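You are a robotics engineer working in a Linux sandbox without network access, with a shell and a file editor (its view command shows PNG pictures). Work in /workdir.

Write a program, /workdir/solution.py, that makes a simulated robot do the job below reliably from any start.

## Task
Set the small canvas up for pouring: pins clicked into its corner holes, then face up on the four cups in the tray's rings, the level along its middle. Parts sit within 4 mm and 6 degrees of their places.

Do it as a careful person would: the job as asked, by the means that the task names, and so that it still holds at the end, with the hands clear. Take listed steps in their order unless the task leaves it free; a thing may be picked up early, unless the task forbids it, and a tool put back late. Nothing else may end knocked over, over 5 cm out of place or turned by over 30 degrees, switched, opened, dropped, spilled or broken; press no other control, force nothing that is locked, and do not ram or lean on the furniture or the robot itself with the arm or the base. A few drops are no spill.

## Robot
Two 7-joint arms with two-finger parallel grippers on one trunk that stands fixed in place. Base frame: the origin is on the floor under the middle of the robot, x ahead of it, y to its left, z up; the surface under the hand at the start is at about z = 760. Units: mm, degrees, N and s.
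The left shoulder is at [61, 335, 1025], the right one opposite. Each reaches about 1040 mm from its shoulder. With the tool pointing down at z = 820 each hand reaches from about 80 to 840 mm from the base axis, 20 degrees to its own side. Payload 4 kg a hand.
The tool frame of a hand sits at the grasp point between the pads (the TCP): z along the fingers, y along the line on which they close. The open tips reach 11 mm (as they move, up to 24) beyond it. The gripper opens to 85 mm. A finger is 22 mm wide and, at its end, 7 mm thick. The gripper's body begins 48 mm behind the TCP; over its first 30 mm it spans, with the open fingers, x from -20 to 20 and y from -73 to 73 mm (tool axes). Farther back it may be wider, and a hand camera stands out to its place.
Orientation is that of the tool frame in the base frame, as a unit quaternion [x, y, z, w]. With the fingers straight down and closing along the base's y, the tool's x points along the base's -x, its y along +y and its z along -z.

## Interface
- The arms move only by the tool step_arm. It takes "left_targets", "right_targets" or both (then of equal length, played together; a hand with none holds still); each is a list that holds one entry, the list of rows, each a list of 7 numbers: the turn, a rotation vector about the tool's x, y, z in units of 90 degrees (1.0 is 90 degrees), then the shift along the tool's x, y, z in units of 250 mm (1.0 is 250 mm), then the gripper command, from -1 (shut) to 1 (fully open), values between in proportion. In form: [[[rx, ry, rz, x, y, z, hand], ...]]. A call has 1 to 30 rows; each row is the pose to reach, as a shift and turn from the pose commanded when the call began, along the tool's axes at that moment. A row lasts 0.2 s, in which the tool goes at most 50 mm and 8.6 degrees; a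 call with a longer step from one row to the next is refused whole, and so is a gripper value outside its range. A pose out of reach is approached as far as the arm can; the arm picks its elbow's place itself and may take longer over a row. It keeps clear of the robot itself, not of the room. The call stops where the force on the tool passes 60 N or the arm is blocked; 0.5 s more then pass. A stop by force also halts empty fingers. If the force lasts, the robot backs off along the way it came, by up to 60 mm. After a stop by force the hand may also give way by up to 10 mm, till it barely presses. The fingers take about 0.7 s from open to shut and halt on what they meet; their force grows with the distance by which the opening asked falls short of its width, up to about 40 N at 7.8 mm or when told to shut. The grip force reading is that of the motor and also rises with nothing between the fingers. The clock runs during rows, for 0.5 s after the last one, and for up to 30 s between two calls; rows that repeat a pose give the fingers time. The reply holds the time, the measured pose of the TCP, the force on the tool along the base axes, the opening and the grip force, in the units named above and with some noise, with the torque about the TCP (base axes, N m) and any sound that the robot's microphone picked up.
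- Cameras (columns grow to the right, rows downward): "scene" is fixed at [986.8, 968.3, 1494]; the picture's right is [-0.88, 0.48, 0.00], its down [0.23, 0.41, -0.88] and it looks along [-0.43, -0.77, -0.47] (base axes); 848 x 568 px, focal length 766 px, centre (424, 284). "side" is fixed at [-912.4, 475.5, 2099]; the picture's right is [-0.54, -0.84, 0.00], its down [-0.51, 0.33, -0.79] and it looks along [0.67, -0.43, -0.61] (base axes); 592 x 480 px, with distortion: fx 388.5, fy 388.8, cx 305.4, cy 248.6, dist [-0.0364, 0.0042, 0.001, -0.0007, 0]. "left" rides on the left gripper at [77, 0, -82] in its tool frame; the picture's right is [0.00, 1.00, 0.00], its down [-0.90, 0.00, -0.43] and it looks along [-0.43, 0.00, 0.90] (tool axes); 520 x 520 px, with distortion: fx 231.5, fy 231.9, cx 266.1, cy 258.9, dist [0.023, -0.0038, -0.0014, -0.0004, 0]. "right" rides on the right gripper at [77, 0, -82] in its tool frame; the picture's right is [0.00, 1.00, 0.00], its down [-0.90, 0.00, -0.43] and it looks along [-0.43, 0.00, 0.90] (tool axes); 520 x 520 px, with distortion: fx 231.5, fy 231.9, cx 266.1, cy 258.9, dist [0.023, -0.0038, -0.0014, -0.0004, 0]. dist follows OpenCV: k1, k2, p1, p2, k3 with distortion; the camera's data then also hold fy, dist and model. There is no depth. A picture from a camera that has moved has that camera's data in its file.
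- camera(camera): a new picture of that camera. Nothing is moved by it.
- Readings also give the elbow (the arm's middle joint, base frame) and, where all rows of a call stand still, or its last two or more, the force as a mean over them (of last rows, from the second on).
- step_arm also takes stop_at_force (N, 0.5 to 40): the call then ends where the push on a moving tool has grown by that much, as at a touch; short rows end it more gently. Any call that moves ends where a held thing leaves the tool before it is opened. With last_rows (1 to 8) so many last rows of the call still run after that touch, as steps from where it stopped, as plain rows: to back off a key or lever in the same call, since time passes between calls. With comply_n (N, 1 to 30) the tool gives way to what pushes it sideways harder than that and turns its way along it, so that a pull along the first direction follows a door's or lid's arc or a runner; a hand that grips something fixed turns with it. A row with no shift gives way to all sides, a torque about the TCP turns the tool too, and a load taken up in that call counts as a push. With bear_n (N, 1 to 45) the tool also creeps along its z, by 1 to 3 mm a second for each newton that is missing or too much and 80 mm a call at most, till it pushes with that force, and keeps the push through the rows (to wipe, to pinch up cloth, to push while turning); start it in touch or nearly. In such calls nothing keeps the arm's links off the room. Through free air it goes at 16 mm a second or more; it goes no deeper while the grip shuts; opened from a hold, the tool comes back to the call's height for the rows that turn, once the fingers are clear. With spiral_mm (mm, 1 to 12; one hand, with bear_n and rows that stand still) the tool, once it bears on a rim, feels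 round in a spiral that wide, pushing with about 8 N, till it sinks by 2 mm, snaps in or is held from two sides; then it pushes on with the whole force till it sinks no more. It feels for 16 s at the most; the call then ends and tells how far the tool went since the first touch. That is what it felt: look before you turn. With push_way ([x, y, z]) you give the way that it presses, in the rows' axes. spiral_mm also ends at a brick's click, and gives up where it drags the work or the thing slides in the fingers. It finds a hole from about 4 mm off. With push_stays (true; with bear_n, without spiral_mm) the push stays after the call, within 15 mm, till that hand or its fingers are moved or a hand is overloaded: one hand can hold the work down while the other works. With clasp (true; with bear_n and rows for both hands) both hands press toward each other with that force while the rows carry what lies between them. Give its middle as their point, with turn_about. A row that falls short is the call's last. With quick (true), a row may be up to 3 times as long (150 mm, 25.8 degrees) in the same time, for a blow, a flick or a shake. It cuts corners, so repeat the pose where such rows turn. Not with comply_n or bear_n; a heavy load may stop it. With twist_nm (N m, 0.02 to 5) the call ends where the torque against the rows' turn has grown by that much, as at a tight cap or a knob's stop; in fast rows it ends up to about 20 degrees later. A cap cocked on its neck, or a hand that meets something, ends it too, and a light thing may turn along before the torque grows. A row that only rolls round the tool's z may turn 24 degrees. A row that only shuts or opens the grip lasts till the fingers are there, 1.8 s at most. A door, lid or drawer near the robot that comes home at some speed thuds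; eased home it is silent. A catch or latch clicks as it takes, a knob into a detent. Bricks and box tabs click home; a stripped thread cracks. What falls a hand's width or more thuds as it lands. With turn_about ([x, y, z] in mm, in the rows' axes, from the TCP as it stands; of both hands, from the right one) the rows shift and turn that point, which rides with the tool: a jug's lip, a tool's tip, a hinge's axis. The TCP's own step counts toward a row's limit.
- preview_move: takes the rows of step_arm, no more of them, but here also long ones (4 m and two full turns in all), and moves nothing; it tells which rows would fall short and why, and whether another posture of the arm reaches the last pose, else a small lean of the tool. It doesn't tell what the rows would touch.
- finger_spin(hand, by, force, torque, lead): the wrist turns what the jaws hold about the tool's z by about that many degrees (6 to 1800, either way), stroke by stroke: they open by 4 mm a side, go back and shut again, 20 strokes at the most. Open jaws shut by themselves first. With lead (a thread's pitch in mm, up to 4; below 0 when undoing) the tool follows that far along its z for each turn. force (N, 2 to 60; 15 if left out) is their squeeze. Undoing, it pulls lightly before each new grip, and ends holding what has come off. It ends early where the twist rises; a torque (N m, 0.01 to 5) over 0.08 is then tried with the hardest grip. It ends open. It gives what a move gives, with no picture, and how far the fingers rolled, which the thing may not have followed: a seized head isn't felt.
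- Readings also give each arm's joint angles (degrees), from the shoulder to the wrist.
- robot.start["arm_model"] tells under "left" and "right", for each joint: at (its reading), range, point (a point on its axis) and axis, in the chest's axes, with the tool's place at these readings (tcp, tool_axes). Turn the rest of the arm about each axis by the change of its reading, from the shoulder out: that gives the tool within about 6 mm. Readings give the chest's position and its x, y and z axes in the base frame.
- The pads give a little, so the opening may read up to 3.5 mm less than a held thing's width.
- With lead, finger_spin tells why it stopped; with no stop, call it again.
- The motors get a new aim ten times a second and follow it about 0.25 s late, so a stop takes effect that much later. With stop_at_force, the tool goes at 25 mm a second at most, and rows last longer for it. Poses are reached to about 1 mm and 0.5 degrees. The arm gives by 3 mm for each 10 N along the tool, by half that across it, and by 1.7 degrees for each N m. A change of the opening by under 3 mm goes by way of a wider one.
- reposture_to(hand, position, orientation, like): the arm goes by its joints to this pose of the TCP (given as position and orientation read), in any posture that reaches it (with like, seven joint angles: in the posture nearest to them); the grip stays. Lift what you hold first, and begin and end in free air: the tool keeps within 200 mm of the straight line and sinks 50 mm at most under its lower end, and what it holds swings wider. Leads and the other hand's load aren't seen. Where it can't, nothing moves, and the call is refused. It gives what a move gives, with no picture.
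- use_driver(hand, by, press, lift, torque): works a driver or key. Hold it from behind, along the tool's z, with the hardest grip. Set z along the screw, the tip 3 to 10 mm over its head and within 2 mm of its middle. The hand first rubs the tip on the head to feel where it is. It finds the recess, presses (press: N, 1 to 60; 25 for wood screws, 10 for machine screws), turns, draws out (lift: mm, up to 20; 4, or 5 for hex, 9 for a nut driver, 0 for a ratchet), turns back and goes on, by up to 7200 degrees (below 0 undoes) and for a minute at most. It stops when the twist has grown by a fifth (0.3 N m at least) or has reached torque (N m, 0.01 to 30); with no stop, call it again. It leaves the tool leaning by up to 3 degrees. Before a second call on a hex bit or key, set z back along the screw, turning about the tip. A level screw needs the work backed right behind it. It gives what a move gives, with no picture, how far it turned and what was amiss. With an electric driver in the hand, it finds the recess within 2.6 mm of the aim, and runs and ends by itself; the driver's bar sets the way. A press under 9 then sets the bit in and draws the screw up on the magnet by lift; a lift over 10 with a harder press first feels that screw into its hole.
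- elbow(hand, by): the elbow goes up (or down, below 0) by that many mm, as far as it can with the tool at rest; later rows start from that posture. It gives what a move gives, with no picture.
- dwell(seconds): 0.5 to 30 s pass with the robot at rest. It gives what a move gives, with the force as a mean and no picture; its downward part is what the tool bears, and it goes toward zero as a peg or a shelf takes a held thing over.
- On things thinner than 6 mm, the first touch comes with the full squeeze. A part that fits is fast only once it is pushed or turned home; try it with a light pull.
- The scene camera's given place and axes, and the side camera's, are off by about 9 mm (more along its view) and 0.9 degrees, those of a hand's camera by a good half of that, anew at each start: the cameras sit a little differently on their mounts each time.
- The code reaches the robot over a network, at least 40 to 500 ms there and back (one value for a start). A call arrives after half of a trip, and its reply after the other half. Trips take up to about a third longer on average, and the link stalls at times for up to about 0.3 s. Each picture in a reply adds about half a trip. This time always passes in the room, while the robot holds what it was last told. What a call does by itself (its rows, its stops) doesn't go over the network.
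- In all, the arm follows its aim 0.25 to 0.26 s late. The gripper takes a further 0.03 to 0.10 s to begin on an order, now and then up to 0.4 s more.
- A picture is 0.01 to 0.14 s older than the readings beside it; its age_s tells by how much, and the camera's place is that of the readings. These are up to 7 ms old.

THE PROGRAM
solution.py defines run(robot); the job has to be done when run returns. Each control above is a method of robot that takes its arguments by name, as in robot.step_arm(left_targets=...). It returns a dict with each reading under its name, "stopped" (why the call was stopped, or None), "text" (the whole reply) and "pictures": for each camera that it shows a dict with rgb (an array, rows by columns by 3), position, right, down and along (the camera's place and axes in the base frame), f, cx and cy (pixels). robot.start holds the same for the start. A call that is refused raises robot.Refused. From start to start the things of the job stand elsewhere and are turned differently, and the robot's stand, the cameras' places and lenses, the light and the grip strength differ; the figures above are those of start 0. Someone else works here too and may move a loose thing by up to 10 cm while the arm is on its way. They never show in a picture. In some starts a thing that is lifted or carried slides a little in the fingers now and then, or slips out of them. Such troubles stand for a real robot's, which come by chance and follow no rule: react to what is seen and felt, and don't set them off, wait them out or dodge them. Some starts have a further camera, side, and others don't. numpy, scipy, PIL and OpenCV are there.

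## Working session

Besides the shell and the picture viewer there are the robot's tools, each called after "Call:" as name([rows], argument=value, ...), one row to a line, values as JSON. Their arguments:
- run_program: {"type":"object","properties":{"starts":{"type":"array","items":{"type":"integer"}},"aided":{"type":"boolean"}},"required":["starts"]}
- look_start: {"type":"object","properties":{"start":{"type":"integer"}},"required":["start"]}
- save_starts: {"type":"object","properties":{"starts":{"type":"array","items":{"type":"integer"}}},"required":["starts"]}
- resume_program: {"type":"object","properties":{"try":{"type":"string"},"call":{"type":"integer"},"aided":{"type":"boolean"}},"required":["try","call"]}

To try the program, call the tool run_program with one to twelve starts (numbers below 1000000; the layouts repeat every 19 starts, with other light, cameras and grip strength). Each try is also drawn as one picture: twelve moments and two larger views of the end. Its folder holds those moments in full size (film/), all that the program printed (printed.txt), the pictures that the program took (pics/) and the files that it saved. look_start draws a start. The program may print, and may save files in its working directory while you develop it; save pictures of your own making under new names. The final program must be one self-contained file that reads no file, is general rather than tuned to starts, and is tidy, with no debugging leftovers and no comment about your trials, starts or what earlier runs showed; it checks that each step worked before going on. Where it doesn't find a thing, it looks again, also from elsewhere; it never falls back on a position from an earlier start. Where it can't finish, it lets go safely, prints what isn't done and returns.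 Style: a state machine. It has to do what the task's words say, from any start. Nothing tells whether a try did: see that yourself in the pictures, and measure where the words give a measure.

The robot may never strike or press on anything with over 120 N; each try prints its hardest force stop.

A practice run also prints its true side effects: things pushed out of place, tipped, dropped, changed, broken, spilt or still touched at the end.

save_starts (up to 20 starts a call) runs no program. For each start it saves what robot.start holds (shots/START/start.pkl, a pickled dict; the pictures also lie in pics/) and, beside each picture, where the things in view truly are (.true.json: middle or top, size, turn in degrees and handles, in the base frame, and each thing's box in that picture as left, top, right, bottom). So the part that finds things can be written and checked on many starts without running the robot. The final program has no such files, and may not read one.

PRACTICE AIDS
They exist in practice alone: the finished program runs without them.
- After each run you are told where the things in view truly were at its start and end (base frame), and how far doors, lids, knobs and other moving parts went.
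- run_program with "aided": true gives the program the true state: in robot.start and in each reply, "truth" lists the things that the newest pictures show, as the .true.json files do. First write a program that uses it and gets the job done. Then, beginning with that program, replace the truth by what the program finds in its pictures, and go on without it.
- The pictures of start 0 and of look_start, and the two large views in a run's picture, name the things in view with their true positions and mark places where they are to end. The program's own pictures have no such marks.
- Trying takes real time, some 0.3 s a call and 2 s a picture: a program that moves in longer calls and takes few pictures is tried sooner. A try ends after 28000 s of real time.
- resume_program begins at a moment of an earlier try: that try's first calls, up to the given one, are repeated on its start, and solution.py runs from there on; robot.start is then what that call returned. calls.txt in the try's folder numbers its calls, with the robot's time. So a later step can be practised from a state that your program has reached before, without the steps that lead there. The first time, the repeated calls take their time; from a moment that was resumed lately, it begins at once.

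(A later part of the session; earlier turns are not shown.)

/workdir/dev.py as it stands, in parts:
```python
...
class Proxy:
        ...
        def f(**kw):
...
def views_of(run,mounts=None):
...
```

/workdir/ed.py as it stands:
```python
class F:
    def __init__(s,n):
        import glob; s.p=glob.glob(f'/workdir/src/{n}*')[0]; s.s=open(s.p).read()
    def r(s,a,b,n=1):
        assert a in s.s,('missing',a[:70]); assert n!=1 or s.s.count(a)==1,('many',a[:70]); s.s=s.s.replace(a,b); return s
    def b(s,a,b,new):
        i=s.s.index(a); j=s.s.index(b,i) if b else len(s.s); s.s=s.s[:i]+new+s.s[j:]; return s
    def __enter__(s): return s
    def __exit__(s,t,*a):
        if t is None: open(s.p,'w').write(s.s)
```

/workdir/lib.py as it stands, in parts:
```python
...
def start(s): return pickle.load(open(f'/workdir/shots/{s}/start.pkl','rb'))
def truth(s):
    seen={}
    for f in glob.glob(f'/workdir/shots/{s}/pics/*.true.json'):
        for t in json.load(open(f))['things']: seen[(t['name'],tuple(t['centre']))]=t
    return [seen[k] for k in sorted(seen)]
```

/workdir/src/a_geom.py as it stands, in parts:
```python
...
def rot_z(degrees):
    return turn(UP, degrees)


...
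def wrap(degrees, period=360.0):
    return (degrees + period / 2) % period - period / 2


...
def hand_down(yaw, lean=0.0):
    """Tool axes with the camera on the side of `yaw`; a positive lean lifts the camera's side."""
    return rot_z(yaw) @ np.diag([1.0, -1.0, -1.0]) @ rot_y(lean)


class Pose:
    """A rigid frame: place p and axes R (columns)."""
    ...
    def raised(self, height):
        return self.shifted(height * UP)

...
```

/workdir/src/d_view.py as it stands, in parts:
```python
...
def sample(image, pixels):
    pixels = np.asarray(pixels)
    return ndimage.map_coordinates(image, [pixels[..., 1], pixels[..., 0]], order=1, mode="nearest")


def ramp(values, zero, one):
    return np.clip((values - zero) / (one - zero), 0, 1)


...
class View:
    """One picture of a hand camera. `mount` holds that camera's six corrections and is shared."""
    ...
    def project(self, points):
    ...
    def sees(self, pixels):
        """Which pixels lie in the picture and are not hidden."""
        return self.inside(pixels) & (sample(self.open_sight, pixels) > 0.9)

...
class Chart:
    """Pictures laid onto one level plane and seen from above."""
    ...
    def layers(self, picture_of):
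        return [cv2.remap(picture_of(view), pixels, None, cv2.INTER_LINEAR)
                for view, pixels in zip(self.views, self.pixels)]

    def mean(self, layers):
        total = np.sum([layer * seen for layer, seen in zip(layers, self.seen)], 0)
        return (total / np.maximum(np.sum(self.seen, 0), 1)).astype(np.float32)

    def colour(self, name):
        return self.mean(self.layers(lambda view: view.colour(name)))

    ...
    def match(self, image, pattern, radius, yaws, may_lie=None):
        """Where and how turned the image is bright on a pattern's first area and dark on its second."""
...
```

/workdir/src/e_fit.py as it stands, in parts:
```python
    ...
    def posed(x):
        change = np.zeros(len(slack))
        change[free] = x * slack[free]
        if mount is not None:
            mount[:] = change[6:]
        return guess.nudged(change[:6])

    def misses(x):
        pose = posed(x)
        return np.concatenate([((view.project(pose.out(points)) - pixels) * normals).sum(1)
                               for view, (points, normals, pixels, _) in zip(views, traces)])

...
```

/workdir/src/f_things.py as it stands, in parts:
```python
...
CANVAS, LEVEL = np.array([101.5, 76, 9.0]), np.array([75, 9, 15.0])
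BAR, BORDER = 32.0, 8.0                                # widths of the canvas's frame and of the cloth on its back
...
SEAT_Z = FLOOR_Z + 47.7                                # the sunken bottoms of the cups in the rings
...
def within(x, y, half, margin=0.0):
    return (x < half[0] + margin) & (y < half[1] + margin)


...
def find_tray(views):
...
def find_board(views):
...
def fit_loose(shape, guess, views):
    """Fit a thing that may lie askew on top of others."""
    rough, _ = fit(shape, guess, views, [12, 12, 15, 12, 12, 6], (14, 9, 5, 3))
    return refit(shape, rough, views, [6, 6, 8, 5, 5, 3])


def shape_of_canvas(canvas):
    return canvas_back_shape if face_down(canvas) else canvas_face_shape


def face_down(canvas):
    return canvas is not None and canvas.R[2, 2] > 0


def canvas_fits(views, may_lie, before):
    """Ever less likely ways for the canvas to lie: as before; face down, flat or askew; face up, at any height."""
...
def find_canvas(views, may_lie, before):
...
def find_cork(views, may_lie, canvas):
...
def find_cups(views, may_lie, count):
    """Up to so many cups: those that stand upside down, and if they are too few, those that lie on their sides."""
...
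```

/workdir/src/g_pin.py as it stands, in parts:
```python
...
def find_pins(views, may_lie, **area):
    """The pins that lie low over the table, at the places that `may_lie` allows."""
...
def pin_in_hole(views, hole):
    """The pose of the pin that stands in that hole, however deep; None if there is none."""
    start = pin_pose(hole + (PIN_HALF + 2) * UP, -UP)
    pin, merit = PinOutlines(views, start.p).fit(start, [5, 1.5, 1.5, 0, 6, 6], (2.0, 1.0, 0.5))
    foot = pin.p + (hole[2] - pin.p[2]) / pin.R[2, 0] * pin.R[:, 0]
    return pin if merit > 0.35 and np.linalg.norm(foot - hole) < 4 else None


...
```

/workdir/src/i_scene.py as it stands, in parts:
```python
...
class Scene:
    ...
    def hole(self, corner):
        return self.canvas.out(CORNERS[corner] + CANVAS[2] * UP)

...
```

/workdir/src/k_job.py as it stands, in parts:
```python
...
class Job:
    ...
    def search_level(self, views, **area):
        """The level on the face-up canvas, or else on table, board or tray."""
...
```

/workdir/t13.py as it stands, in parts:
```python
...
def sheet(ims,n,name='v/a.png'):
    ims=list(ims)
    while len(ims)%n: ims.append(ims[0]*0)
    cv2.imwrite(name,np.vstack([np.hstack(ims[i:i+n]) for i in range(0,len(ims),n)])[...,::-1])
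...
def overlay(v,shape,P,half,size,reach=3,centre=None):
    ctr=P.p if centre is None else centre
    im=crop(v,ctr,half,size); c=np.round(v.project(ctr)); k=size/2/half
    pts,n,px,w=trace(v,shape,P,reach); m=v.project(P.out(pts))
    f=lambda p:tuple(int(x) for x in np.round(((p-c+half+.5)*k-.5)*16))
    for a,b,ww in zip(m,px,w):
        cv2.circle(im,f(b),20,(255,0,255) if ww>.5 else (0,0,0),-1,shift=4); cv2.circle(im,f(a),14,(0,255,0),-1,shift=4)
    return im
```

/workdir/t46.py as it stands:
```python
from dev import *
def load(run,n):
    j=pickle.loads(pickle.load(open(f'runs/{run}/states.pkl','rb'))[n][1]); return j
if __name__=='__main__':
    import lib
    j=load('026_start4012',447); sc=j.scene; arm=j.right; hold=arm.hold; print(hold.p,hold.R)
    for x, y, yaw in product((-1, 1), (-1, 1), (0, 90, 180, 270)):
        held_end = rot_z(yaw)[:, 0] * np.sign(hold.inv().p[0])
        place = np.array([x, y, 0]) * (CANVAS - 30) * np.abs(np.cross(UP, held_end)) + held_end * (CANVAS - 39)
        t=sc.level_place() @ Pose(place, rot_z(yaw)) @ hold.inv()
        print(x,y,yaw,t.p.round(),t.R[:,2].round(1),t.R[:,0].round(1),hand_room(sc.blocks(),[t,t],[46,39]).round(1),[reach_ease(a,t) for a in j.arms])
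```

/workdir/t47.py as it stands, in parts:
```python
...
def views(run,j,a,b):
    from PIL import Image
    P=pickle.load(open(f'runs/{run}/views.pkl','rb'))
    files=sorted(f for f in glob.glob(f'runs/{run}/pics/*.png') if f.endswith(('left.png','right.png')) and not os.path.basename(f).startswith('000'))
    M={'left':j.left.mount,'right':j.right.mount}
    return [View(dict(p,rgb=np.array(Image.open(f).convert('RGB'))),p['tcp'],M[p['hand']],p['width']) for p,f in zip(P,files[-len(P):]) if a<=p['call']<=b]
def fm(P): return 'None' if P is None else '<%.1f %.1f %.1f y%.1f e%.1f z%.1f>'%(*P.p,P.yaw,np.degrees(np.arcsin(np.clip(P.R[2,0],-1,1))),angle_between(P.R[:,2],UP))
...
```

View /workdir/v/a.png

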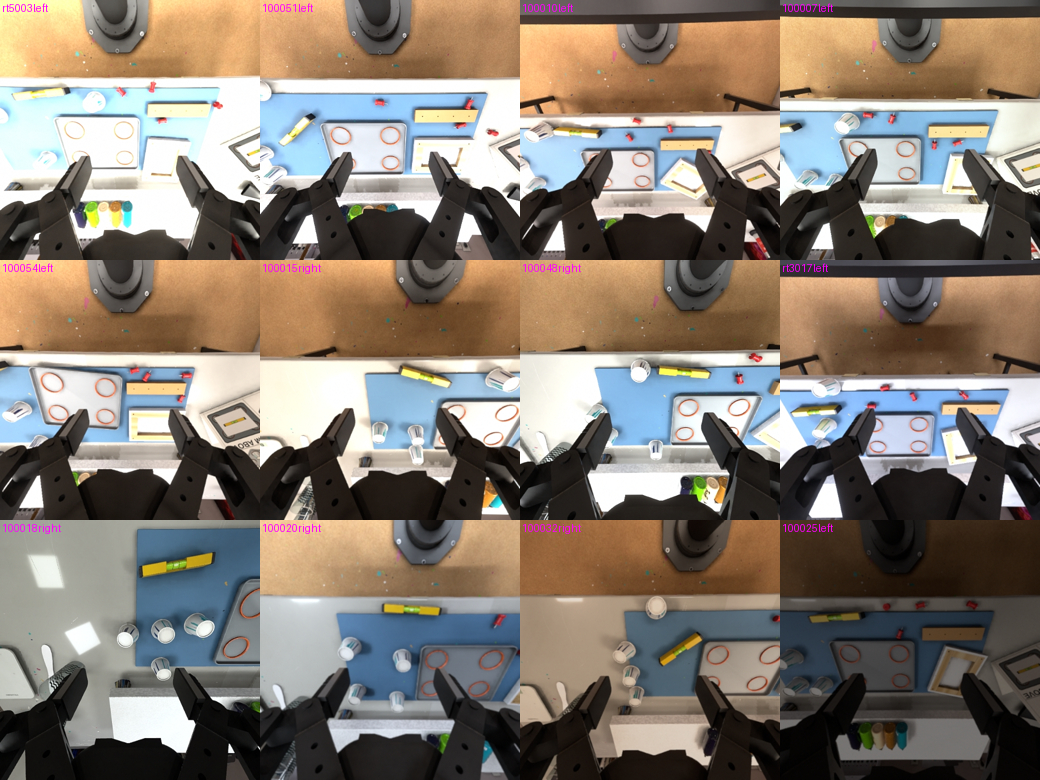

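```bash
cd /workdir && cat lib.py | head -40; cat > t52.py <<'E'
from dev import *
from PIL import Image
import json
rows=[]
for d in sorted(glob.glob('shots/1000??')):
    st=pickle.load(open(f'{d}/start.pkl','rb'))
    for h in('left','right'):
        T=json.load(open(f'{d}/pics/000_{h}.true.json')); 
        if d.endswith('00') and h=='left': print(str(T)[:600])
        im=st['pictures'][h]['rgb'].astype(float)
        v=View(st['pictures'][h],st[h+'_position'],np.zeros(6),85)
        g=im[470:515,200:330].reshape(-1,3).mean(0)
        r,gg,b=im.transpose(2,0,1); m=(b>r+18)&(b>gg)
        rows.append((d[-6:],h,g,np.median(im[m],0),im.mean()))
rows.sort(key=lambda r:r[3][0]/r[3][2])
for r in rows[:6]+rows[58:62]+rows[-6:]: print(r[0],r[1],r[2].round(),r[3],(r[3]/r[3][1]).round(2),round(r[4]))
print(np.percentile([r[4] for r in rows],[0,1,5,25,50,75,95,99,100]))
for run in('031_start5003','027_start20'):
    V,_=views_of('runs/'+run); print([ (v.hand[0],round(v.rgb.mean()),int(np.median(v.rgb[470:515,200:330]))) for v in V[:18]])
E
timeout 300 python t52.py
```

```text
import glob,os,pickle,json,time
for _f in sorted(glob.glob('/workdir/src/*.py')):
    exec(compile(open(_f).read(),_f,'exec'))
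np.set_printoptions(precision=2,suppress=True,linewidth=200)
def start(s): return pickle.load(open(f'/workdir/shots/{s}/start.pkl','rb'))
def truth(s):
    seen={}
    for f in glob.glob(f'/workdir/shots/{s}/pics/*.true.json'):
        for t in json.load(open(f))['things']: seen[(t['name'],tuple(t['centre']))]=t
    return [seen[k] for k in sorted(seen)]
{'time_s': 0.0, 'things': [{'name': 'drip tray', 'centre': [620.0, 50.0, 776.0], 'size': [280.0, 225.0, 16.0], 'yaw': -90.0, 'tilt': 0, 'foot_top_z': [768.0, 784.0], 'box': [117, 249, 277, 348]}, {'name': 'riser cup', 'centre': [527.0, -166.0, 793.0], 'size': [58.0, 58.0, 51.0], 'yaw': -142.0, 'tilt': 0, 'foot_top_z': [768.0, 819.0], 'box': [43, 244, 98, 283]}, {'name': 'riser cup', 'centre': [544.0, -350.0, 790.0], 'size': [58.0, 58.0, 51.0], 'yaw': -96.0, 'tilt': 10, 'foot_top_z': [759.0, 821.0]}, {'name': 'riser cup', 'centre': [696.0, -156.0, 793.0], 'size': [58.0, 58.0, 51.0], 'yaw': -133
100020 right [33. 31. 30.] [ 70. 105. 137.] [0.67 1.   1.3 ] 116
100003 right [17. 15. 15.] [ 90. 128. 170.] [0.7  1.   1.33] 100
100037 left [15. 16. 17.] [ 88. 129. 165.] [0.68 1.   1.28] 95
100042 right [17. 15. 15.] [ 93. 132. 174.] [0.7  1.   1.32] 117
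100055 left [17. 16. 16.] [ 91. 131. 169.] [0.69 1.   1.29] 115
100019 right [19. 17. 16.] [100. 141. 185.] [0.71 1.   1.31] 121
100030 left [31. 27. 23.] [102. 139. 170.] [0.73 1.   1.22] 107
100031 right [24. 20. 16.] [ 90. 121. 150.] [0.74 1.   1.24] 114
100008 right [21. 16. 14.] [107. 144. 178.] [0.74 1.   1.24] 127
100028 right [21. 16. 13.] [103. 139. 171.] [0.74 1.   1.23] 110
100010 left [34. 26. 22.] [159. 198. 234.] [0.8  1.   1.18] 126
100043 left [25. 19. 15.] [106. 133. 154.] [0.8  1.   1.16] 105
100009 left [52. 42. 35.] [102. 127. 148.] [0.8  1.   1.17] 126
100028 left [35. 27. 22.] [140. 174. 201.] [0.8  1.   1.16] 125
100032 right [27. 19. 14.] [ 78.  98. 110.] [0.8  1.   1.12] 96
100015 left [31. 23. 18.] [149. 178. 204.] [0.84 1.   1.15] 118
[ 43.9   90.25  95.45 108.91 114.55 121.95 133.45 139.62 148.33]
[('l', 185, 88), ('l', 179, 67), ('l', 179, 70), ('l', 189, 91), ('r', 130, 34), ('r', 125, 27), ('r', 126, 31), ('r', 121, 36), ('l', 193, 85), ('l', 189, 43), ('l', 188, 60), ('l', 193, 48), ('l', 199, 99), ('r', 126, 44), ('r', 126, 25), ('r', 115, 17), ('r', 121, 29), ('r', 140, 51)]
[('l', 120, 32), ('l', 108, 21), ('l', 103, 18), ('l', 121, 28), ('r', 102, 20), ('r', 111, 22), ('r', 112, 25), ('r', 88, 20), ('l', 110, 25), ('l', 121, 21), ('l', 126, 27), ('l', 110, 33), ('l', 107, 17), ('r', 85, 25), ('r', 90, 13), ('r', 100, 21), ('r', 99, 16), ('r', 94, 21)]
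```

```bash
cd /workdir && cat > t53.py <<'E'
from dev import *
from PIL import Image
def cast(rgb):
    p=rgb[::4,::4].reshape(-1,3).astype(float); p=p[(p.max(1)<250)&(p[:,1]>0.9*rgb.mean())]
    ratios=p/p[:,1:2]; c=np.ones(3)
    for tol in(0.2,0.12,0.06):
        m=np.abs(ratios-c).max(1)<tol
        c=np.median(ratios[m],0)
    return c,m.sum()
out=[]
for run in sorted(glob.glob('runs/027*'))+['runs/031_start5003']:
    fs=sorted(glob.glob(f'{run}/pics/*.png'))
    for h in('left','right'):
        C=np.array([[*c,n] for f in fs if f.endswith(h+'.png') for c,n in [cast(np.array(Image.open(f).convert('RGB')))]][:60])
        print(run[5:],h,len(C),'first',C[0,[0,2]],'med',np.median(C[:,[0,2]],0),'p5',np.percentile(C[:,[0,2]],5,axis=0),'p95',np.percentile(C[:,[0,2]],95,axis=0),C[:,3].min())
C=np.array([cast(np.array(Image.open(f).convert('RGB')))[0] for f in sorted(glob.glob('shots/1000??/pics/000_[lr]*.png'))])
print(np.percentile(C[:,0]/C[:,2],[0,2,10,50,90,98,100]))
E
timeout 500 python t53.py
```

```text
027_start20 left 57 first [1.04 0.96] med [1.04 0.98] p5 [0.99 0.95] p95 [1.05 1.03] 2111.0
027_start20 right 38 first [1.02 1.01] med [1.   1.04] p5 [0.96 1.  ] p95 [1.02 1.08] 3028.0
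027_start21 left 60 first [1.   0.94] med [1.   0.96] p5 [0.96 0.93] p95 [1.01 1.  ] 1913.0
027_start21 right 42 first [1.01 0.95] med [0.99 0.99] p5 [0.95 0.94] p95 [1.01 1.02] 2335.0
027_start22 left 59 first [1.02 0.99] med [1.01 1.01] p5 [0.96 0.98] p95 [1.02 1.06] 1303.0
027_start22 right 42 first [1.02 0.98] med [1.01 1.02] p5 [0.96 0.98] p95 [1.02 1.06] 1624.0
027_start23 left 57 first [1.   0.97] med [0.99 0.98] p5 [0.95 0.96] p95 [1.   1.04] 1899.0
027_start23 right 38 first [0.98 0.98] med [0.97 1.01] p5 [0.93 0.97] p95 [0.98 1.04] 1545.0
027_start24 left 60 first [1.02 0.99] med [1.02 0.99] p5 [0.99 0.95] p95 [1.04 1.02] 1890.0
027_start24 right 42 first [1.   0.96] med [0.98 1.01] p5 [0.95 0.96] p95 [1.   1.03] 2008.0
027_start25 left 60 first [1.02 0.99] med [1.02 0.99] p5 [0.98 0.95] p95 [1.04 1.03] 1569.0
027_start25 right 38 first [1.01 0.98] med [1.   1.01] p5 [0.97 0.98] p95 [1.01 1.04] 2086.0
027_start26 left 59 first [1.03 0.96] med [1.02 0.97] p5 [0.98 0.94] p95 [1.04 1.02] 2387.0
027_start26 right 38 first [1.03 0.98] med [1.03 1.01] p5 [0.99 0.98] p95 [1.04 1.05] 586.0
027_start27 left 60 first [1.   0.96] med [0.99 0.97] p5 [0.95 0.95] p95 [1.   1.03] 1436.0
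027_start27 right 45 first [0.99 0.95] med [0.97 0.99] p5 [0.93 0.95] p95 [0.99 1.03] 1641.0
027_start28 left 60 first [1.02 1.  ] med [1.01 1.  ] p5 [0.96 0.99] p95 [1.02 1.07] 1605.0
027_start28 right 45 first [1.06 0.96] med [1.05 0.97] p5 [1.   0.96] p95 [1.06 1.03] 1982.0
027_start29 left 60 first [1.02 0.99] med [1.01 1.  ] p5 [0.97 0.97] p95 [1.03 1.05] 1358.0
027_start29 right 42 first [0.98 0.98] med [0.96 1.02] p5 [0.93 0.98] p95 [0.98 1.06] 2923.0
027_start30 left 60 first [1.11 0.89] med [1.11 0.9 ] p5 [1.08 0.87] p95 [1.13 0.93] 2097.0
027_start30 right 50 first [1.02 0.94] med [1.03 0.97] p5 [1.02 0.93] p95 [1.05 0.98] 2662.0
027_start31 left 60 first [1.07 0.9 ] med [1.07 0.9 ] p5 [1.02 0.89] p95 [1.08 0.96] 1555.0
027_start31 right 59 first [1.01 0.94] med [1.01 0.96] p5 [0.96 0.94] p95 [1.01 1.01] 2378.0
031_start5003 left 60 first [1.03 0.93] med [1.03 0.92] p5 [1.01 0.92] p95 [1.14 0.97] 248.0
031_start5003 right 60 first [0.99 0.94] med [0.98 0.95] p5 [0.95 0.94] p95 [0.99 1.  ] 3627.0
[0.9  0.98 1.01 1.09 1.18 1.25 1.35]
```

```bash
cd /workdir && cat > t49.py <<'E'
from t47 import *
run='031_start5003'; S=pickle.load(open(f'runs/{run}/states.pkl','rb'))
n=sorted(S)[2]; j=load(run,n); sc=j.scene
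V=views(run,j,0,23)
C=Pose([682,238,777],rot_z(-5))
for v in V:
    px=v.project(C.out([[0,56,9],[0,-56,9],[82,0,9],[-82,0,9],[0,72,9],[0,0,-8]])); print(v.sees(px),[tuple(int(sample(p,q[None])[0]) for p in v.planes) for q in px])
print([fm(x) if isinstance(x,Pose) else x for x in fit(canvas_back_shape,C,V,[8, 8, 0.3, 0.3, 0.3, 4])])
P=fit(canvas_back_shape,C,V,[8, 8, 0.3, 0.3, 0.3, 4])[0]
sheet([overlay(v,canvas_back_shape,P,100,500) for v in V[:4]],2)
E
timeout 300 python t49.py
```

```text
[ True  True False  True  True  True] [(254, 254, 254), (254, 254, 254), (254, 254, 254), (254, 254, 254), (254, 254, 254), (254, 254, 254)]
[ True  True  True  True  True  True] [(254, 254, 209), (254, 253, 211), (254, 254, 216), (254, 254, 227), (254, 254, 254), (254, 254, 254)]
[ True  True  True  True  True  True] [(254, 254, 231), (253, 253, 210), (254, 254, 242), (254, 254, 232), (254, 254, 254), (254, 254, 254)]
[ True  True False  True  True  True] [(254, 254, 254), (254, 254, 254), (254, 253, 254), (254, 254, 254), (254, 254, 254), (254, 254, 254)]
[False False False False False False] [(187, 197, 195), (184, 194, 193), (242, 250, 253), (178, 188, 186), (187, 198, 196), (184, 194, 192)]
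[False False False False False False] [(134, 140, 141), (109, 112, 110), (179, 182, 173), (134, 143, 144), (134, 141, 141), (129, 136, 135)]
[False  True  True  True False  True] [(159, 133, 90), (229, 195, 131), (236, 205, 146), (233, 199, 134), (159, 133, 91), (254, 254, 254)]
[False  True False False False False] [(231, 240, 243), (229, 227, 183), (232, 235, 209), (231, 230, 192), (232, 239, 243), (232, 240, 243)]
['<682.5 237.0 776.9 y-4.8 e0.1 z0.2>', 0.4445868370340702]
```

View /workdir/v/a.png

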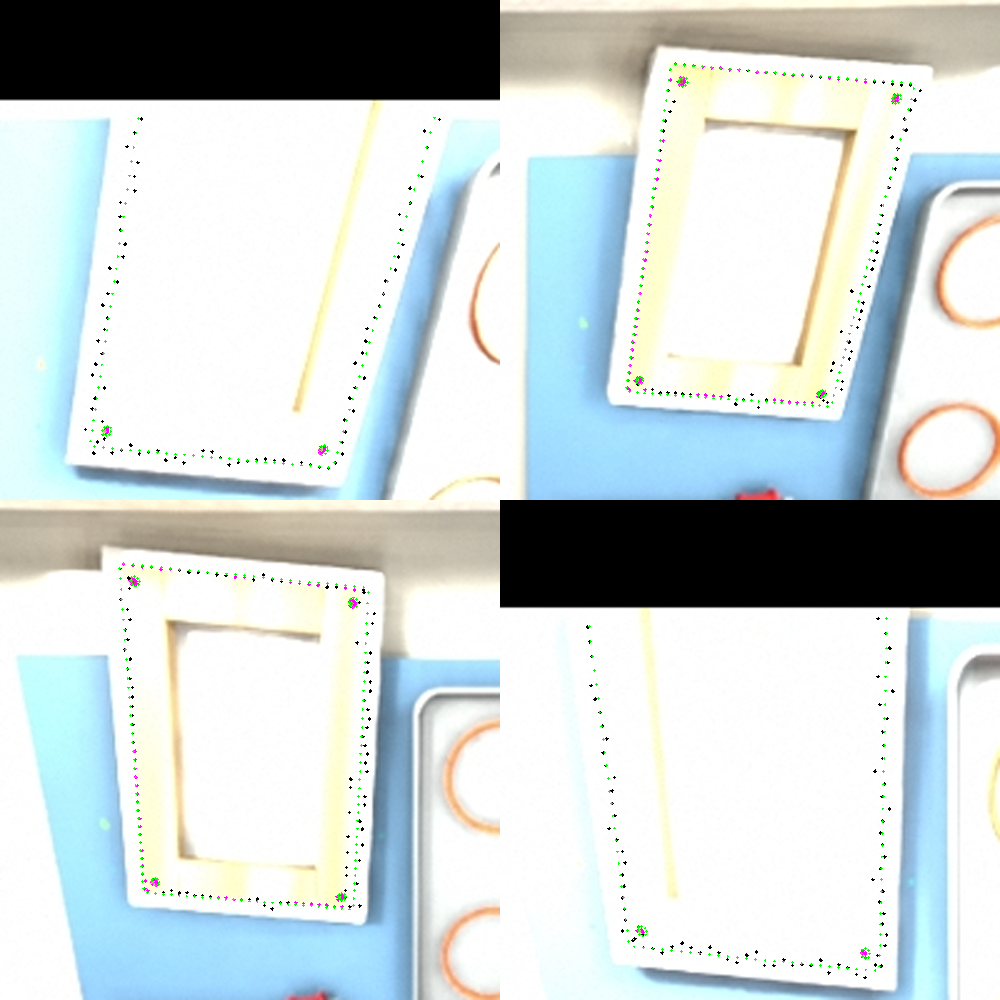

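```bash
cd /workdir && cat > ds.py <<'E'
"""Dev: recorded surveys with truth."""
from t47 import *
from PIL import Image
def expose(rgb,k):
    return rgb if k==1 else np.clip(rgb.astype(np.float32)*k,0,255).astype(np.uint8)
def surveys(pattern='runs/0[23]*',first_only=False):
    for run in sorted(glob.glob(pattern)):
        if not os.path.exists(f'{run}/states.pkl') or not os.path.exists(f'{run}/views.pkl') or int(run[5:8])<24: continue
        S=pickle.load(open(f'{run}/states.pkl','rb')); ns=sorted(S)
        for a,b in zip(ns,ns[1:]):
            if S[a][0]=='SURVEY' and (a==0 or not first_only): yield run,a,b
def get(run,a,b,gain=None,only8=True):
    S=pickle.load(open(f'{run}/states.pkl','rb'))
    before,after=pickle.loads(S[a][1]),pickle.loads(S[b][1])
    P=pickle.load(open(f'{run}/views.pkl','rb'))
    files=sorted(f for f in glob.glob(f'{run}/pics/*.png') if f.endswith(('left.png','right.png')) and not os.path.basename(f).startswith('000'))
    M={'left':after.left.mount,'right':after.right.mount}; V=[]; T={}
    sel=[(p,f) for p,f in zip(P,files[-len(P):]) if a<p['call']<=b]
    for p,f in sel[:8] if only8 else sel:
        rgb=np.array(Image.open(f).convert('RGB')); h=p['hand']; f0=f'{run}/pics/000_{h}.png'
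        k=(gain or {}).get(h,1); rgb=expose(rgb,k)
        if 'colour_cast' in globals() and os.path.exists(f0): rgb=developed(rgb,colour_cast(expose(np.array(Image.open(f0).convert('RGB')),k)))
        v=View(dict(p,rgb=rgb),p['tcp'],M[h],p['width']); v.hand=h; V.append(v)
        for t in p.get('truth') or []: T[(t['name'],tuple(np.round(np.array(t['centre'])/8)))]=t
    return before,after,V,list(T.values())
if __name__=='__main__':
    L=list(surveys()); print(len(L),sum(a==0 for _,a,_ in L))
    for run,a,b in L:
        if a and ('start3' in run or 'start4' in run):
            be,af,V,T=get(run,a,b); print(run[5:],a,len(V),[x.held for x in be.arms],[(t['centre'],t['yaw'],t['tilt']) for t in T if 'canvas' in t['name']],fm(af.scene.canvas))
E
timeout 550 python ds.py
```

```text
220 42
025_start3003 206 8 [None, None] [([646.0, 174.0, 777.0], -91.0, 0)] <646.0 174.5 777.2 y89.4 e-0.0 z0.1>
025_start3003 337 8 [None, None] [([624.0, 161.0, 777.0], -91.0, 0)] <623.4 161.1 777.2 y89.2 e-0.1 z0.2>
025_start3003 423 8 [None, None] [([620.0, -100.0, 855.0], -90.0, 180)] <619.5 -99.8 855.5 y90.0 e0.1 z179.8>
025_start3017 300 8 [None, None] [([701.0, 212.0, 785.0], -135.0, 4)] None
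025_start3017 322 8 [None, None] [([701.0, 212.0, 785.0], -135.0, 4)] None
025_start3017 344 8 [None, None] [([701.0, 212.0, 785.0], -135.0, 4)] None
025_start3017 366 8 [None, None] [([701.0, 212.0, 785.0], -135.0, 4)] None
025_start3017 388 8 [None, None] [([701.0, 212.0, 785.0], -135.0, 4)] None
025_start3017 410 8 [None, None] [([701.0, 212.0, 785.0], -135.0, 4)] None
025_start4000 265 8 [None, None] [([674.0, 241.0, 777.0], -2.0, 0)] <673.4 240.8 776.9 y177.6 e-0.1 z0.1>
025_start4000 330 8 [None, None] [([674.0, 241.0, 777.0], -2.0, 0)] <673.4 240.7 776.7 y177.6 e0.0 z0.1>
025_start4000 405 0 [None, 'canvas'] [] None
025_start4000 409 4 [None, 'canvas'] [([395.0, -393.0, 927.0], -4.0, 92)] None
025_start4000 441 0 [None, 'canvas'] [] None
025_start4000 445 8 [None, None] [([242.0, -365.0, 35.0], 104.0, 180)] None
025_start4012 139 8 [None, None] [([670.0, 328.0, 777.0], 93.0, 0)] <669.3 327.5 776.9 y92.9 e0.2 z0.2>
025_start4012 178 8 [None, None] [([670.0, 328.0, 777.0], 93.0, 0)] <669.5 327.6 777.1 y92.7 e0.1 z0.2>
025_start4012 386 8 [None, None] [([669.0, 328.0, 777.0], 93.0, 0)] <669.4 328.3 777.0 y92.0 e0.1 z0.1>
025_start4012 436 8 [None, None] [([590.0, 245.0, 818.0], 89.0, 171)] <590.4 245.3 817.0 y88.7 e-9.2 z170.8>
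025_start4012 466 8 [None, None] [([590.0, 245.0, 818.0], 89.0, 171)] <589.6 245.8 816.9 y88.9 e-9.1 z170.9>
025_start4012 496 8 [None, None] [([590.0, 245.0, 818.0], 89.0, 171)] <589.7 245.9 816.6 y89.1 e-9.2 z170.8>
025_start4024 94 8 [None, None] [([722.0, 224.0, 777.0], -165.0, 0)] <722.6 223.3 776.7 y14.9 e0.2 z0.2>
025_start4024 184 8 [None, None] [([722.0, 222.0, 777.0], -165.0, 0)] <721.8 221.4 776.6 y14.8 e-0.1 z0.4>
025_start4024 219 8 [None, None] [([722.0, 222.0, 777.0], -165.0, 0)] <722.0 221.6 776.7 y14.8 e0.1 z0.2>
025_start4024 412 8 [None, None] [([634.0, -9.0, 815.0], -87.0, 176)] <634.1 -8.9 814.0 y92.8 e4.4 z175.5>
025_start4024 434 8 [None, None] [([634.0, -9.0, 815.0], -87.0, 176)] <633.9 -8.6 813.6 y92.6 e4.2 z175.7>
025_start4024 456 8 [None, None] [([634.0, -9.0, 815.0], -87.0, 176)] <634.0 -8.9 813.8 y92.8 e4.3 z175.7>
025_start4036 249 8 [None, None] [([645.0, 272.0, 777.0], -90.0, 0)] <644.2 272.4 777.0 y90.2 e0.1 z0.1>
025_start4036 334 8 [None, None] [([645.0, 272.0, 777.0], -90.0, 0)] <644.4 272.1 777.0 y90.2 e0.0 z0.1>
025_start4036 408 8 [None, None] [([632.0, -40.0, 828.0], -88.0, 166)] <632.0 -38.3 836.6 y92.4 e-8.2 z171.8>
025_start4036 476 8 [None, None] [([635.0, 8.0, 855.0], -89.0, 180)] <634.6 7.6 854.8 y90.9 e0.0 z179.9>
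026_start3003 302 8 [None, None] [([626.0, 166.0, 777.0], -90.0, 0)] <625.6 166.1 776.7 y89.6 e-0.0 z0.1>
026_start3003 386 8 [None, None] [([620.0, -100.0, 855.0], -90.0, 180)] <619.5 -99.5 854.7 y89.9 e0.0 z179.6>
026_start3003 424 8 [None, None] [([620.0, -100.0, 855.0], -90.0, 180)] <620.3 -99.4 855.0 y89.9 e-0.0 z180.0>
026_start3027 241 8 [None, None] [([680.0, 238.0, 777.0], -5.0, 0)] <680.1 237.6 776.6 y175.0 e-0.2 z0.4>
026_start3027 383 8 [None, None] [([625.0, 234.0, 786.0], -48.0, 4)] <625.5 233.9 785.6 y131.5 e-2.9 z3.7>
026_start3027 473 8 [None, None] [([606.0, -2.0, 855.0], -90.0, 180)] <316.4 595.8 753.3 y91.5 e-3.7 z4.5>
026_start3027 501 8 [None, None] [([606.0, -2.0, 855.0], -90.0, 180)] None
026_start3027 523 8 [None, None] [([606.0, -2.0, 855.0], -90.0, 180)] None
026_start3027 543 8 [None, None] [([606.0, -2.0, 855.0], -90.0, 180)] None
026_start4000 334 8 [None, None] [([633.0, 138.0, 786.0], -98.0, 5)] <633.6 138.3 786.0 y82.3 e-4.6 z4.7>
026_start4012 63 8 [None, None] [([670.0, 326.0, 777.0], 93.0, 0)] <670.0 325.8 777.0 y92.8 e0.0 z0.1>
026_start4012 354 8 [None, None] [([623.0, 197.0, 831.0], 82.0, 162)] <623.2 197.5 830.2 y82.0 e-18.5 z161.5>
026_start4012 389 6 [None, 'canvas'] [([619.0, -240.0, 882.0], 90.0, 180)] None
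026_start4012 449 0 [None, 'level'] [] <620.0 50.1 854.7 y89.9 e0.1 z179.6>
026_start4012 454 8 [None, None] [([620.0, 50.0, 855.0], 90.0, 180)] <619.8 50.2 855.0 y90.1 e0.1 z179.4>
026_start4012 475 8 [None, None] [([620.0, 50.0, 855.0], 90.0, 180)] <619.3 50.3 854.9 y90.0 e0.1 z179.6>
026_start4012 495 8 [None, None] [([620.0, 50.0, 855.0], 90.0, 180)] <619.6 50.2 855.0 y89.9 e0.3 z179.6>
026_start4024 318 8 [None, None] [([662.0, 3.0, 829.0], -88.0, 166)] <662.4 2.7 828.8 y92.5 e14.3 z165.7>
026_start4024 353 6 [None, 'canvas'] [([671.0, -341.0, 884.0], -121.0, 180)] None
026_start4024 411 8 [None, None] [([669.0, -50.0, 855.0], -90.0, 180)] <669.1 -50.1 854.5 y90.3 e-0.0 z179.8>
027_start30 67 8 [None, None] [([654.0, 186.0, 777.0], -91.0, 0)] <653.9 186.0 776.6 y88.4 e0.2 z0.3>
027_start30 169 8 [None, None] [([654.0, 187.0, 777.0], -91.0, 0)] <654.5 187.0 777.0 y88.3 e0.1 z0.2>
027_start30 399 8 [None, None] [([625.0, 179.0, 777.0], -93.0, 0)] <625.8 178.8 776.8 y86.5 e0.1 z0.1>
027_start31 269 8 [None, None] [([713.0, 240.0, 777.0], -1.0, 0)] <712.3 240.0 777.3 y-1.0 e0.2 z0.2>
027_start31 306 8 [None, None] [([713.0, 240.0, 777.0], -1.0, 0)] <712.4 239.8 777.1 y-1.1 e0.4 z0.4>
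027_start31 413 8 [None, 'level'] [([670.0, 0.0, 855.0], 90.0, 180)] <669.9 0.0 854.7 y90.0 e-0.0 z179.6>
```

```bash
cd /workdir && cp -r src src_v6 && python - <<'E'
from ed import F
with F('d') as f:
    f.r('''class View:
''','''def colour_cast(rgb):
    """How a camera's tint differs from the usual one, from a picture in which the grey table fills a good part."""
    pixels = np.asarray(rgb, float).reshape(-1, 3)
    pixels = pixels[(pixels.max(1) < GLARE) & (pixels[:, 1] > 0.9 * pixels.mean())]
    tints, cast = pixels / pixels[:, 1:2] / USUAL_TINT, np.ones(3)
    for spread in (0.2, 0.12, 0.06):
        cast = np.median(np.vstack([cast, tints[np.abs(tints - cast).max(1) < spread]]), 0)
    return np.clip(cast, 0.88, 1.12)


def developed(rgb, cast):
    """A picture without its camera's cast, and brightened if it is dark."""
    gains = cast.max() / cast * max(1.0, 100 / np.mean(rgb))
    return np.minimum(np.asarray(rgb) * gains + 0.5, 255).astype(np.uint8)


class View:
''')
    f.r('''0.9026]]).T).as_matrix()
''','''0.9026]]).T).as_matrix()
USUAL_TINT = np.array([1.03, 1.0, 0.96])
GLARE = 249                                            # what is brighter in all colours shows no detail
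''')
    f.r('''    def peaks(self, image, least):''','''    def relief(self, tone):
        """From -1 to 1, how much darker or brighter each place is than those round it, whatever the exposure."""
        return self.mean([np.tanh((layer - cv2.GaussianBlur(layer, (0, 0), 4)) / 5)
                          for layer in self.layers(lambda view: view.tone(tone))])

    def peaks(self, image, least):''')
E
cat > t54.py <<'E'
from ds import *
import sys
def frame(x, y):
    wood = within(x, y, CANVAS, -BORDER - 1) & ~within(x, y, CANVAS, -BAR + 1)
    cloth = within(x, y, CANVAS, 2) & ~within(x, y, CANVAS, -BORDER + 1) | within(x, y, CANVAS, -BAR - 10)
    return wood, cloth
def face(x, y):
    return within(x, y, CANVAS, -4) & ~within(x, y, CANVAS, -40), within(x, y, CANVAS, 22) & ~within(x, y, CANVAS, 4)
def rim(x,y): return within(x, y, CANVAS, 0) & ~within(x, y, CANVAS, -8), within(x, y, CANVAS, 12) & ~within(x, y, CANVAS, 3)
seen=set()
for run,a,b in surveys():
    if a==0 and hash(run)%3: pass
    be,af,V,T=get(run,a,b); T=[t for t in T if 'canvas' in t['name']]
    if len(V)<8 or not T or af.scene.board is None or T[0]['centre'][2]<700: continue
    t=T[0]; key=(run,tuple(np.round(np.array(t['centre'])/5)))
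    if key in seen or a==0 and len([k for k in seen if k[1]==key[1]]): continue
    seen.add(key); out=[]
    for g in(1,1.6):
        if g>1: V=get(run,a,b,{'left':g,'right':g})[2]
        z=t['centre'][2]+9; z=min((786,798,826) if t['tilt']<90 else (864,820,842),key=lambda h:abs(h-z))
        ch=Chart(V,z); may=af.scene.may_hold_canvas
        opts=[(ch.colour('wood'),frame) if t['tilt']<90 else (ch.mean(ch.layers(lambda v:v.tone('white'))),face),(ch.relief('white'),rim)]
        for im,pat in opts:
            s,P=ch.match(im,pat,145,range(0,180,4),may); ok=np.linalg.norm(P.p[:2]-t['centre'][:2])<14 and abs(wrap(P.yaw-t['yaw'],180))<9
            out.append('%s%.2f'%('+' if ok else 'X',s))
        out.append('|')
    print(run[5:],a,t['centre'],t['tilt'],*out,flush=True)
E
timeout 570 python t54.py
```

```text
024_start1001 0 [720.0, 193.0, 777.0] 0 +0.80 +1.61 | X0.32 +1.47 |
024_start1005 0 [696.0, 343.0, 777.0] 0 +0.94 +1.51 | +0.51 +1.42 |
024_start13 158 [720.0, 192.0, 777.0] 0 +0.90 +1.45 | +0.69 +1.38 |
024_start2004 0 [642.0, 292.0, 777.0] 0 +0.85 +1.55 | X0.37 +1.27 |
024_start5002 0 [704.0, 358.0, 777.0] 0 +0.91 +1.71 | X0.42 +1.39 |
024_start5008 0 [654.0, 186.0, 777.0] 0 +0.84 +1.81 | X0.35 +1.68 |
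025_start3003 0 [645.0, 173.0, 777.0] 0 +0.95 +1.63 | +0.54 +1.54 |
025_start3003 337 [624.0, 161.0, 777.0] 0 +0.87 +1.66 | +0.65 +1.62 |
025_start3003 423 [620.0, -100.0, 855.0] 180 +144.47 +1.53 | +122.00 +1.39 |
025_start3017 0 [719.0, 223.0, 777.0] 0 +0.74 +1.58 | X0.27 +1.35 |
025_start3017 300 [701.0, 212.0, 785.0] 4 +0.57 +1.22 | X0.33 +0.96 |
025_start4000 0 [674.0, 241.0, 777.0] 0 +0.83 +1.57 | X0.37 +1.41 |
025_start4012 0 [670.0, 326.0, 777.0] 0 +0.81 +1.59 | X0.37 +1.01 |
025_start4012 139 [670.0, 328.0, 777.0] 0 +0.80 +1.35 | X0.37 +0.91 |
025_start4012 436 [590.0, 245.0, 818.0] 171 +132.93 +1.17 | +103.62 +1.11 |
025_start4024 94 [722.0, 224.0, 777.0] 0 +0.55 +1.38 | X0.26 +1.13 |
025_start4024 184 [722.0, 222.0, 777.0] 0 +0.72 +1.32 | X0.26 +1.21 |
025_start4024 412 [634.0, -9.0, 815.0] 176 +127.22 +1.59 | X97.60 +1.24 |
025_start4036 0 [645.0, 273.0, 777.0] 0 +0.93 +1.69 | +0.61 +1.60 |
025_start4036 249 [645.0, 272.0, 777.0] 0 +0.85 +1.55 | +0.67 +1.49 |
025_start4036 408 [632.0, -40.0, 828.0] 166 +126.80 +1.23 | +109.75 +1.21 |
025_start4036 476 [635.0, 8.0, 855.0] 180 +147.51 +1.62 | +121.45 +1.54 |
026_start1001 67 [720.0, 193.0, 777.0] 0 +0.65 +1.59 | X0.37 +1.43 |
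026_start3003 302 [626.0, 166.0, 777.0] 0 +0.86 +1.50 | +0.53 +1.40 |
026_start3003 386 [620.0, -100.0, 855.0] 180 +144.56 +1.56 | +120.14 +1.39 |
026_start3027 0 [682.0, 238.0, 777.0] 0 +0.93 +1.81 | +0.49 +1.71 |
026_start3027 383 [625.0, 234.0, 786.0] 4 +0.82 +1.26 | +0.39 +1.21 |
026_start3027 473 [606.0, -2.0, 855.0] 180 +131.02 +1.42 | +107.63 +1.31 |
026_start4000 334 [633.0, 138.0, 786.0] 5 +0.72 +1.28 | X0.36 +1.26 |
026_start4012 63 [670.0, 326.0, 777.0] 0 +0.84 +1.51 | X0.36 +0.97 |
026_start4012 354 [623.0, 197.0, 831.0] 162 +121.48 +0.87 | X95.16 +0.85 |
026_start4012 454 [620.0, 50.0, 855.0] 180 +144.89 +1.45 | X100.92 X1.14 |
026_start4024 318 [662.0, 3.0, 829.0] 166 +124.33 +0.99 | X97.61 +0.78 |
026_start4024 411 [669.0, -50.0, 855.0] 180 +137.27 +1.43 | X102.35 +1.06 |
027_start21 0 [629.0, 285.0, 777.0] 0 +0.88 +1.66 | +0.48 +1.45 |
027_start23 0 [727.0, 310.0, 777.0] 0 +0.86 +1.60 | X0.31 +1.11 |
027_start24 131 [704.0, 359.0, 777.0] 0 +0.83 +1.47 | X0.38 +1.18 |
027_start26 0 [695.0, 273.0, 777.0] 0 +0.96 +1.64 | +0.52 +1.56 |
027_start27 290 [643.0, 273.0, 777.0] 0 +0.81 +1.53 | X0.38 +1.42 |
027_start28 259 [641.0, 291.0, 777.0] 0 +0.86 +1.41 | +0.43 +1.31 |
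027_start29 62 [674.0, 241.0, 777.0] 0 +0.78 +1.55 | X0.28 +1.27 |
027_start30 67 [654.0, 186.0, 777.0] 0 +0.96 +1.81 | +0.63 +1.77 |
027_start30 399 [625.0, 179.0, 777.0] 0 +0.86 +1.49 | +0.64 +1.41 |
027_start31 0 [714.0, 239.0, 777.0] 0 +0.94 +1.77 | X0.40 +1.68 |
027_start31 413 [670.0, 0.0, 855.0] 180 +146.41 +1.51 | +114.19 +1.38 |
031_start2000 69 [704.0, 358.0, 777.0] 0 +0.48 +1.67 | X0.29 +1.05 |
031_start2001 68 [682.0, 238.0, 777.0] 0 +0.97 +1.77 | +0.66 +1.69 |
031_start2002 69 [695.0, 273.0, 777.0] 0 +0.91 +1.66 | X0.46 +1.53 |
031_start2002 279 [695.0, 272.0, 777.0] 0 +0.88 +1.58 | X0.44 +1.43 |
031_start2003 66 [645.0, 273.0, 777.0] 0 +0.92 +1.70 | +0.70 +1.60 |
031_start2005 97 [674.0, 241.0, 777.0] 0 +0.90 +1.57 | X0.38 +1.46 |
031_start2006 74 [654.0, 186.0, 777.0] 0 +0.82 +1.75 | X0.29 +1.60 |
031_start2007 70 [714.0, 239.0, 777.0] 0 X0.47 +1.67 | X0.36 +1.61 |
031_start2008 75 [720.0, 193.0, 777.0] 0 +0.73 +1.57 | X0.29 +1.29 |
031_start2008 496 [722.0, 192.0, 777.0] 0 +0.80 +1.45 | X0.32 +1.31 |
031_start5003 53 [682.0, 238.0, 777.0] 0 X0.32 +1.68 | X0.22 +0.78 |
031_start5004 64 [695.0, 273.0, 777.0] 0 +0.94 +1.61 | X0.45 +1.51 |
```

```bash
cd /workdir && python - <<'E'
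from ed import F
with F('f') as f:
    f.b('''def canvas_fits(''','''def find_canvas(''','''def canvas_fits(views, may_lie, before):
    """Ever less likely ways for the canvas to lie: as before; face down, flat or askew; face up, at any height."""
    def rim(x, y):
        return (within(x, y, CANVAS) & ~within(x, y, CANVAS, -BORDER),
                within(x, y, CANVAS, 12) & ~within(x, y, CANVAS, 3))

    def guesses(*heights):
        for height in heights:
            chart = Chart(views, height + CANVAS[2])
            score, top = chart.match(chart.relief("white"), rim, 145, range(0, 180, 4), may_lie)
            if score > 0.6:
                yield top.raised(-CANVAS[2])

    if before is not None:
        pose, share = fit(shape_of_canvas(before), before, views, [3, 3, 1, 1, 1, 2], (3, 2))
        yield pose, share - 0.1
    flat, on_pins = BOARD_Z + CANVAS[2], 2 * PIN_HALF + CANVAS[2]
    for guess in guesses(flat):
        yield fit(canvas_back_shape, guess, views, [8, 8, 0.3, 0.3, 0.3, 4])
    for guess in guesses(flat + 12, flat + 40):
        yield fit_loose(canvas_back_shape, guess, views)
    for guess in guesses(SEAT_Z + on_pins, BOARD_Z + 8 + on_pins, BOARD_Z + 30 + on_pins):
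        pose, share = fit_loose(canvas_face_shape, Pose(guess.p, hand_down(guess.yaw)), views)
        yield pose, share * (pose.p[2] > flat + 12)


''')
with F('e') as f:
    f.r('''"""Look up to `reach` pixels across each edge. Gives the points, normals, pixels found and their weights."""''',
        '''"""Look up to `reach` pixels across each edge.

    Gives the points, normals, pixels found, their weights, and whether glare leaves nothing to find.
    """''')
    f.r('''        found.append((points, normals, pixels + shift[:, None] * normals, ramp(peaks[index, best], 3, 12)))
''','''        lost = np.all([sample(view.tone("white"), pixels + side * normals) > GLARE for side in (-2, 2)], 0)
        found.append((points, normals, pixels + shift[:, None] * normals, ramp(peaks[index, best], 3, 12), lost))
''')
    f.r("for view, (points, normals, pixels, _) in zip","for view, (points, normals, pixels, *_) in zip")
    f.r('''    return posed(x), float(np.mean((np.abs(misses(x)) < 0.9) * weights))''','''    lost = sum(t[4].sum() for t in traces)
    return posed(x), float((np.abs(misses(x)) < 0.9) @ weights / (len(weights) - 0.75 * lost))''')
E
sed -i 's/pts,n,px,w=trace/pts,n,px,w,_=trace/' t13.py; cat ed.py; sed -n '/^def canvas_fits/,/^def find_cork/p' src/f_things.py | tail -18; grep -n '"white": ' src/d_view.py
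```

```text
class F:
    def __init__(s,n):
        import glob; s.p=glob.glob(f'/workdir/src/{n}*')[0]; s.s=open(s.p).read()
    def r(s,a,b,n=1):
        assert a in s.s,('missing',a[:70]); assert n!=1 or s.s.count(a)==1,('many',a[:70]); s.s=s.s.replace(a,b); return s
    def b(s,a,b,new):
        i=s.s.index(a); j=s.s.index(b,i) if b else len(s.s); s.s=s.s[:i]+new+s.s[j:]; return s
    def __enter__(s): return s
    def __exit__(s,t,*a):
        if t is None: open(s.p,'w').write(s.s)
        yield fit_loose(canvas_back_shape, guess, views)
    for guess in guesses(SEAT_Z + on_pins, BOARD_Z + 8 + on_pins, BOARD_Z + 30 + on_pins):
        pose, share = fit_loose(canvas_face_shape, Pose(guess.p, hand_down(guess.yaw)), views)
        yield pose, share * (pose.p[2] > flat + 12)


def find_canvas(views, may_lie, before):
    fits = []
    for pose, share in canvas_fits(views, may_lie, before):
        if may_lie(pose.p) and pose.p[2] > TABLE_Z + 5:
            fits.append((pose, share))
            if share > 0.62:
                break
    pose, share = best_of(fits)
    return same_way(pose, before) if share > 0.52 else None


def find_cork(views, may_lie, canvas):
104:        return {"white": lambda: np.minimum(r, b), "any": lambda: np.minimum(r, b), "dark": lambda: -g,
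```

```bash
cd /workdir && python - <<'E'
from ed import F
with F('h') as f:
    f.r('''        self.mount = np.zeros(6)
''','''        self.mount, self.cast = np.zeros(6), colour_cast(start["pictures"][side]["rgb"])
''')
    f.r('''        return View(picture, self.pose.p, self.mount, self.width)''','''        return View(dict(picture, rgb=developed(picture["rgb"], self.cast)), self.pose.p, self.mount, self.width)''')
E
cat > t55.py <<'E'
from ds import *
import sys
def judge(found,T,name,tol,off=0):
    ts=[t for t in T if t['name']==name and t['centre'][2]>700]; found=[f for f in found if f is not None]
    C=[f.out([off,0,0]) for f in found]; errs=[min([np.linalg.norm(c-t['centre']) for c in C],default=99) for t in ts]
    extra=sum(min([np.linalg.norm(c-t['centre']) for t in ts],default=99)>tol for c in C)
    miss=sum(e>tol for e in errs)
    return ('%s:ok'%name.split()[-1][:3] if not miss and not extra else '%s:MISS%d+%d'%(name.split()[-1],miss,extra))
def perceive(be,af,V,T):
    j=af; sc=j.scene; out=[]
    if a==0:
        tr=find_tray(V); out.append('tray' if tr and np.linalg.norm(tr.p-sc.tray.p)<12 else 'TRAYMISS')
        bo=find_board(V); out.append('board' if bo and np.linalg.norm(bo.p-sc.board.p)<4 else 'BOARDMISS %s'%fm(bo))
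    sc.canvas=find_canvas(V,sc.may_hold_canvas,None); out.append(judge([sc.canvas],T,'small canvas',4))
    tc=[t for t in T if 'canvas' in t['name']]
    if sc.canvas is None: return out
    if tc and face_down(sc.canvas)!=(tc[0]['tilt']<90): out.append('FLIP')
    cork=find_cork(V,sc.is_work_area,sc.canvas); ref=be.scene.cork or sc.cork
    out.append('cork' if cork and (ref is None or np.linalg.norm(cork.p-ref.p)<4) else 'CORKMISS')
    out.append(judge([j.search_level(V)],T,'pocket level',4))
    if face_down(sc.canvas):
        out.append(judge(find_cups(V,sc.is_work_area,4),T,'riser cup',4))
        sc.filled={c for c in range(4) if pin_in_hole(V,sc.hole(c))}
        Tl=[t for t in T if t['name']!='giant push pin' or all(np.linalg.norm((t['centre']-sc.hole(c))[:2])>5 for c in sc.filled)]
        out.append(judge(find_pins(V,sc.may_hold_loose_pin),Tl,'giant push pin',5,6))
    return out
gains={'n':{},'L':{'left':1.6},'R':{'right':1.6},'D':{'left':.4,'right':.4}}
seen=set(); part=int(sys.argv[2])
for i,(run,a,b) in enumerate(surveys(first_only=sys.argv[3]=='first')):
    if sys.argv[3]=='later' and a==0: continue
    be,af,V,T=get(run,a,b); tc=[t for t in T if 'canvas' in t['name']]
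    if len(V)<8 or not tc or af.scene.board is None or any(x.held for x in be.arms): continue
    key=(run if a else 0,tuple(np.round(np.array(tc[0]['centre'])/5)))
    if key in seen: continue
    seen.add(key)
    if len(seen)%2!=part: continue
    for g in sys.argv[1]:
        t0=time.time(); be,af,V,T=get(run,a,b,gains[g]); out=perceive(be,af,V,T)
        print(run[5:],a,g,*([o for o in out if 'MISS' in o or 'FLIP' in o] or ['ok']),'%.0fs'%(time.time()-t0),flush=True)
E
(timeout 570 python t55.py nLRD 0 first > v/o0.txt 2>&1 &) ; timeout 570 python t55.py nLRD 1 first > v/o1.txt 2>&1; sleep 5; cat v/o0.txt v/o1.txt | awk '{if($4=="ok")n++; else print} END{print n" ok"}'; tail -2 v/o0.txt
```

```text
024_start1005 0 R cup:MISS2+2 58s
024_start5002 0 n pin:MISS1+1 30s
024_start5002 0 L canvas:MISS1+0 25s
024_start5002 0 R pin:MISS1+1 31s
024_start5002 0 D pin:MISS1+1 33s
025_start3003 0 n pin:MISS2+2 28s
025_start3003 0 L pin:MISS1+1 27s
025_start3003 0 R pin:MISS2+2 27s
025_start3003 0 D pin:MISS2+2 22s
025_start4000 0 R cup:MISS1+0 51s
024_start1001 0 R cup:MISS2+1 53s
024_start2004 0 n pin:MISS1+1 27s
024_start2004 0 L pin:MISS1+1 27s
024_start2004 0 R pin:MISS1+1 31s
024_start2004 0 D pin:MISS1+1 28s
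025_start3017 0 R cup:MISS1+1 47s
025_start4012 0 L canvas:MISS1+0 28s
19 ok
025_start4036 0 n ok 22s
025_start4036 0 L ok 28s
```

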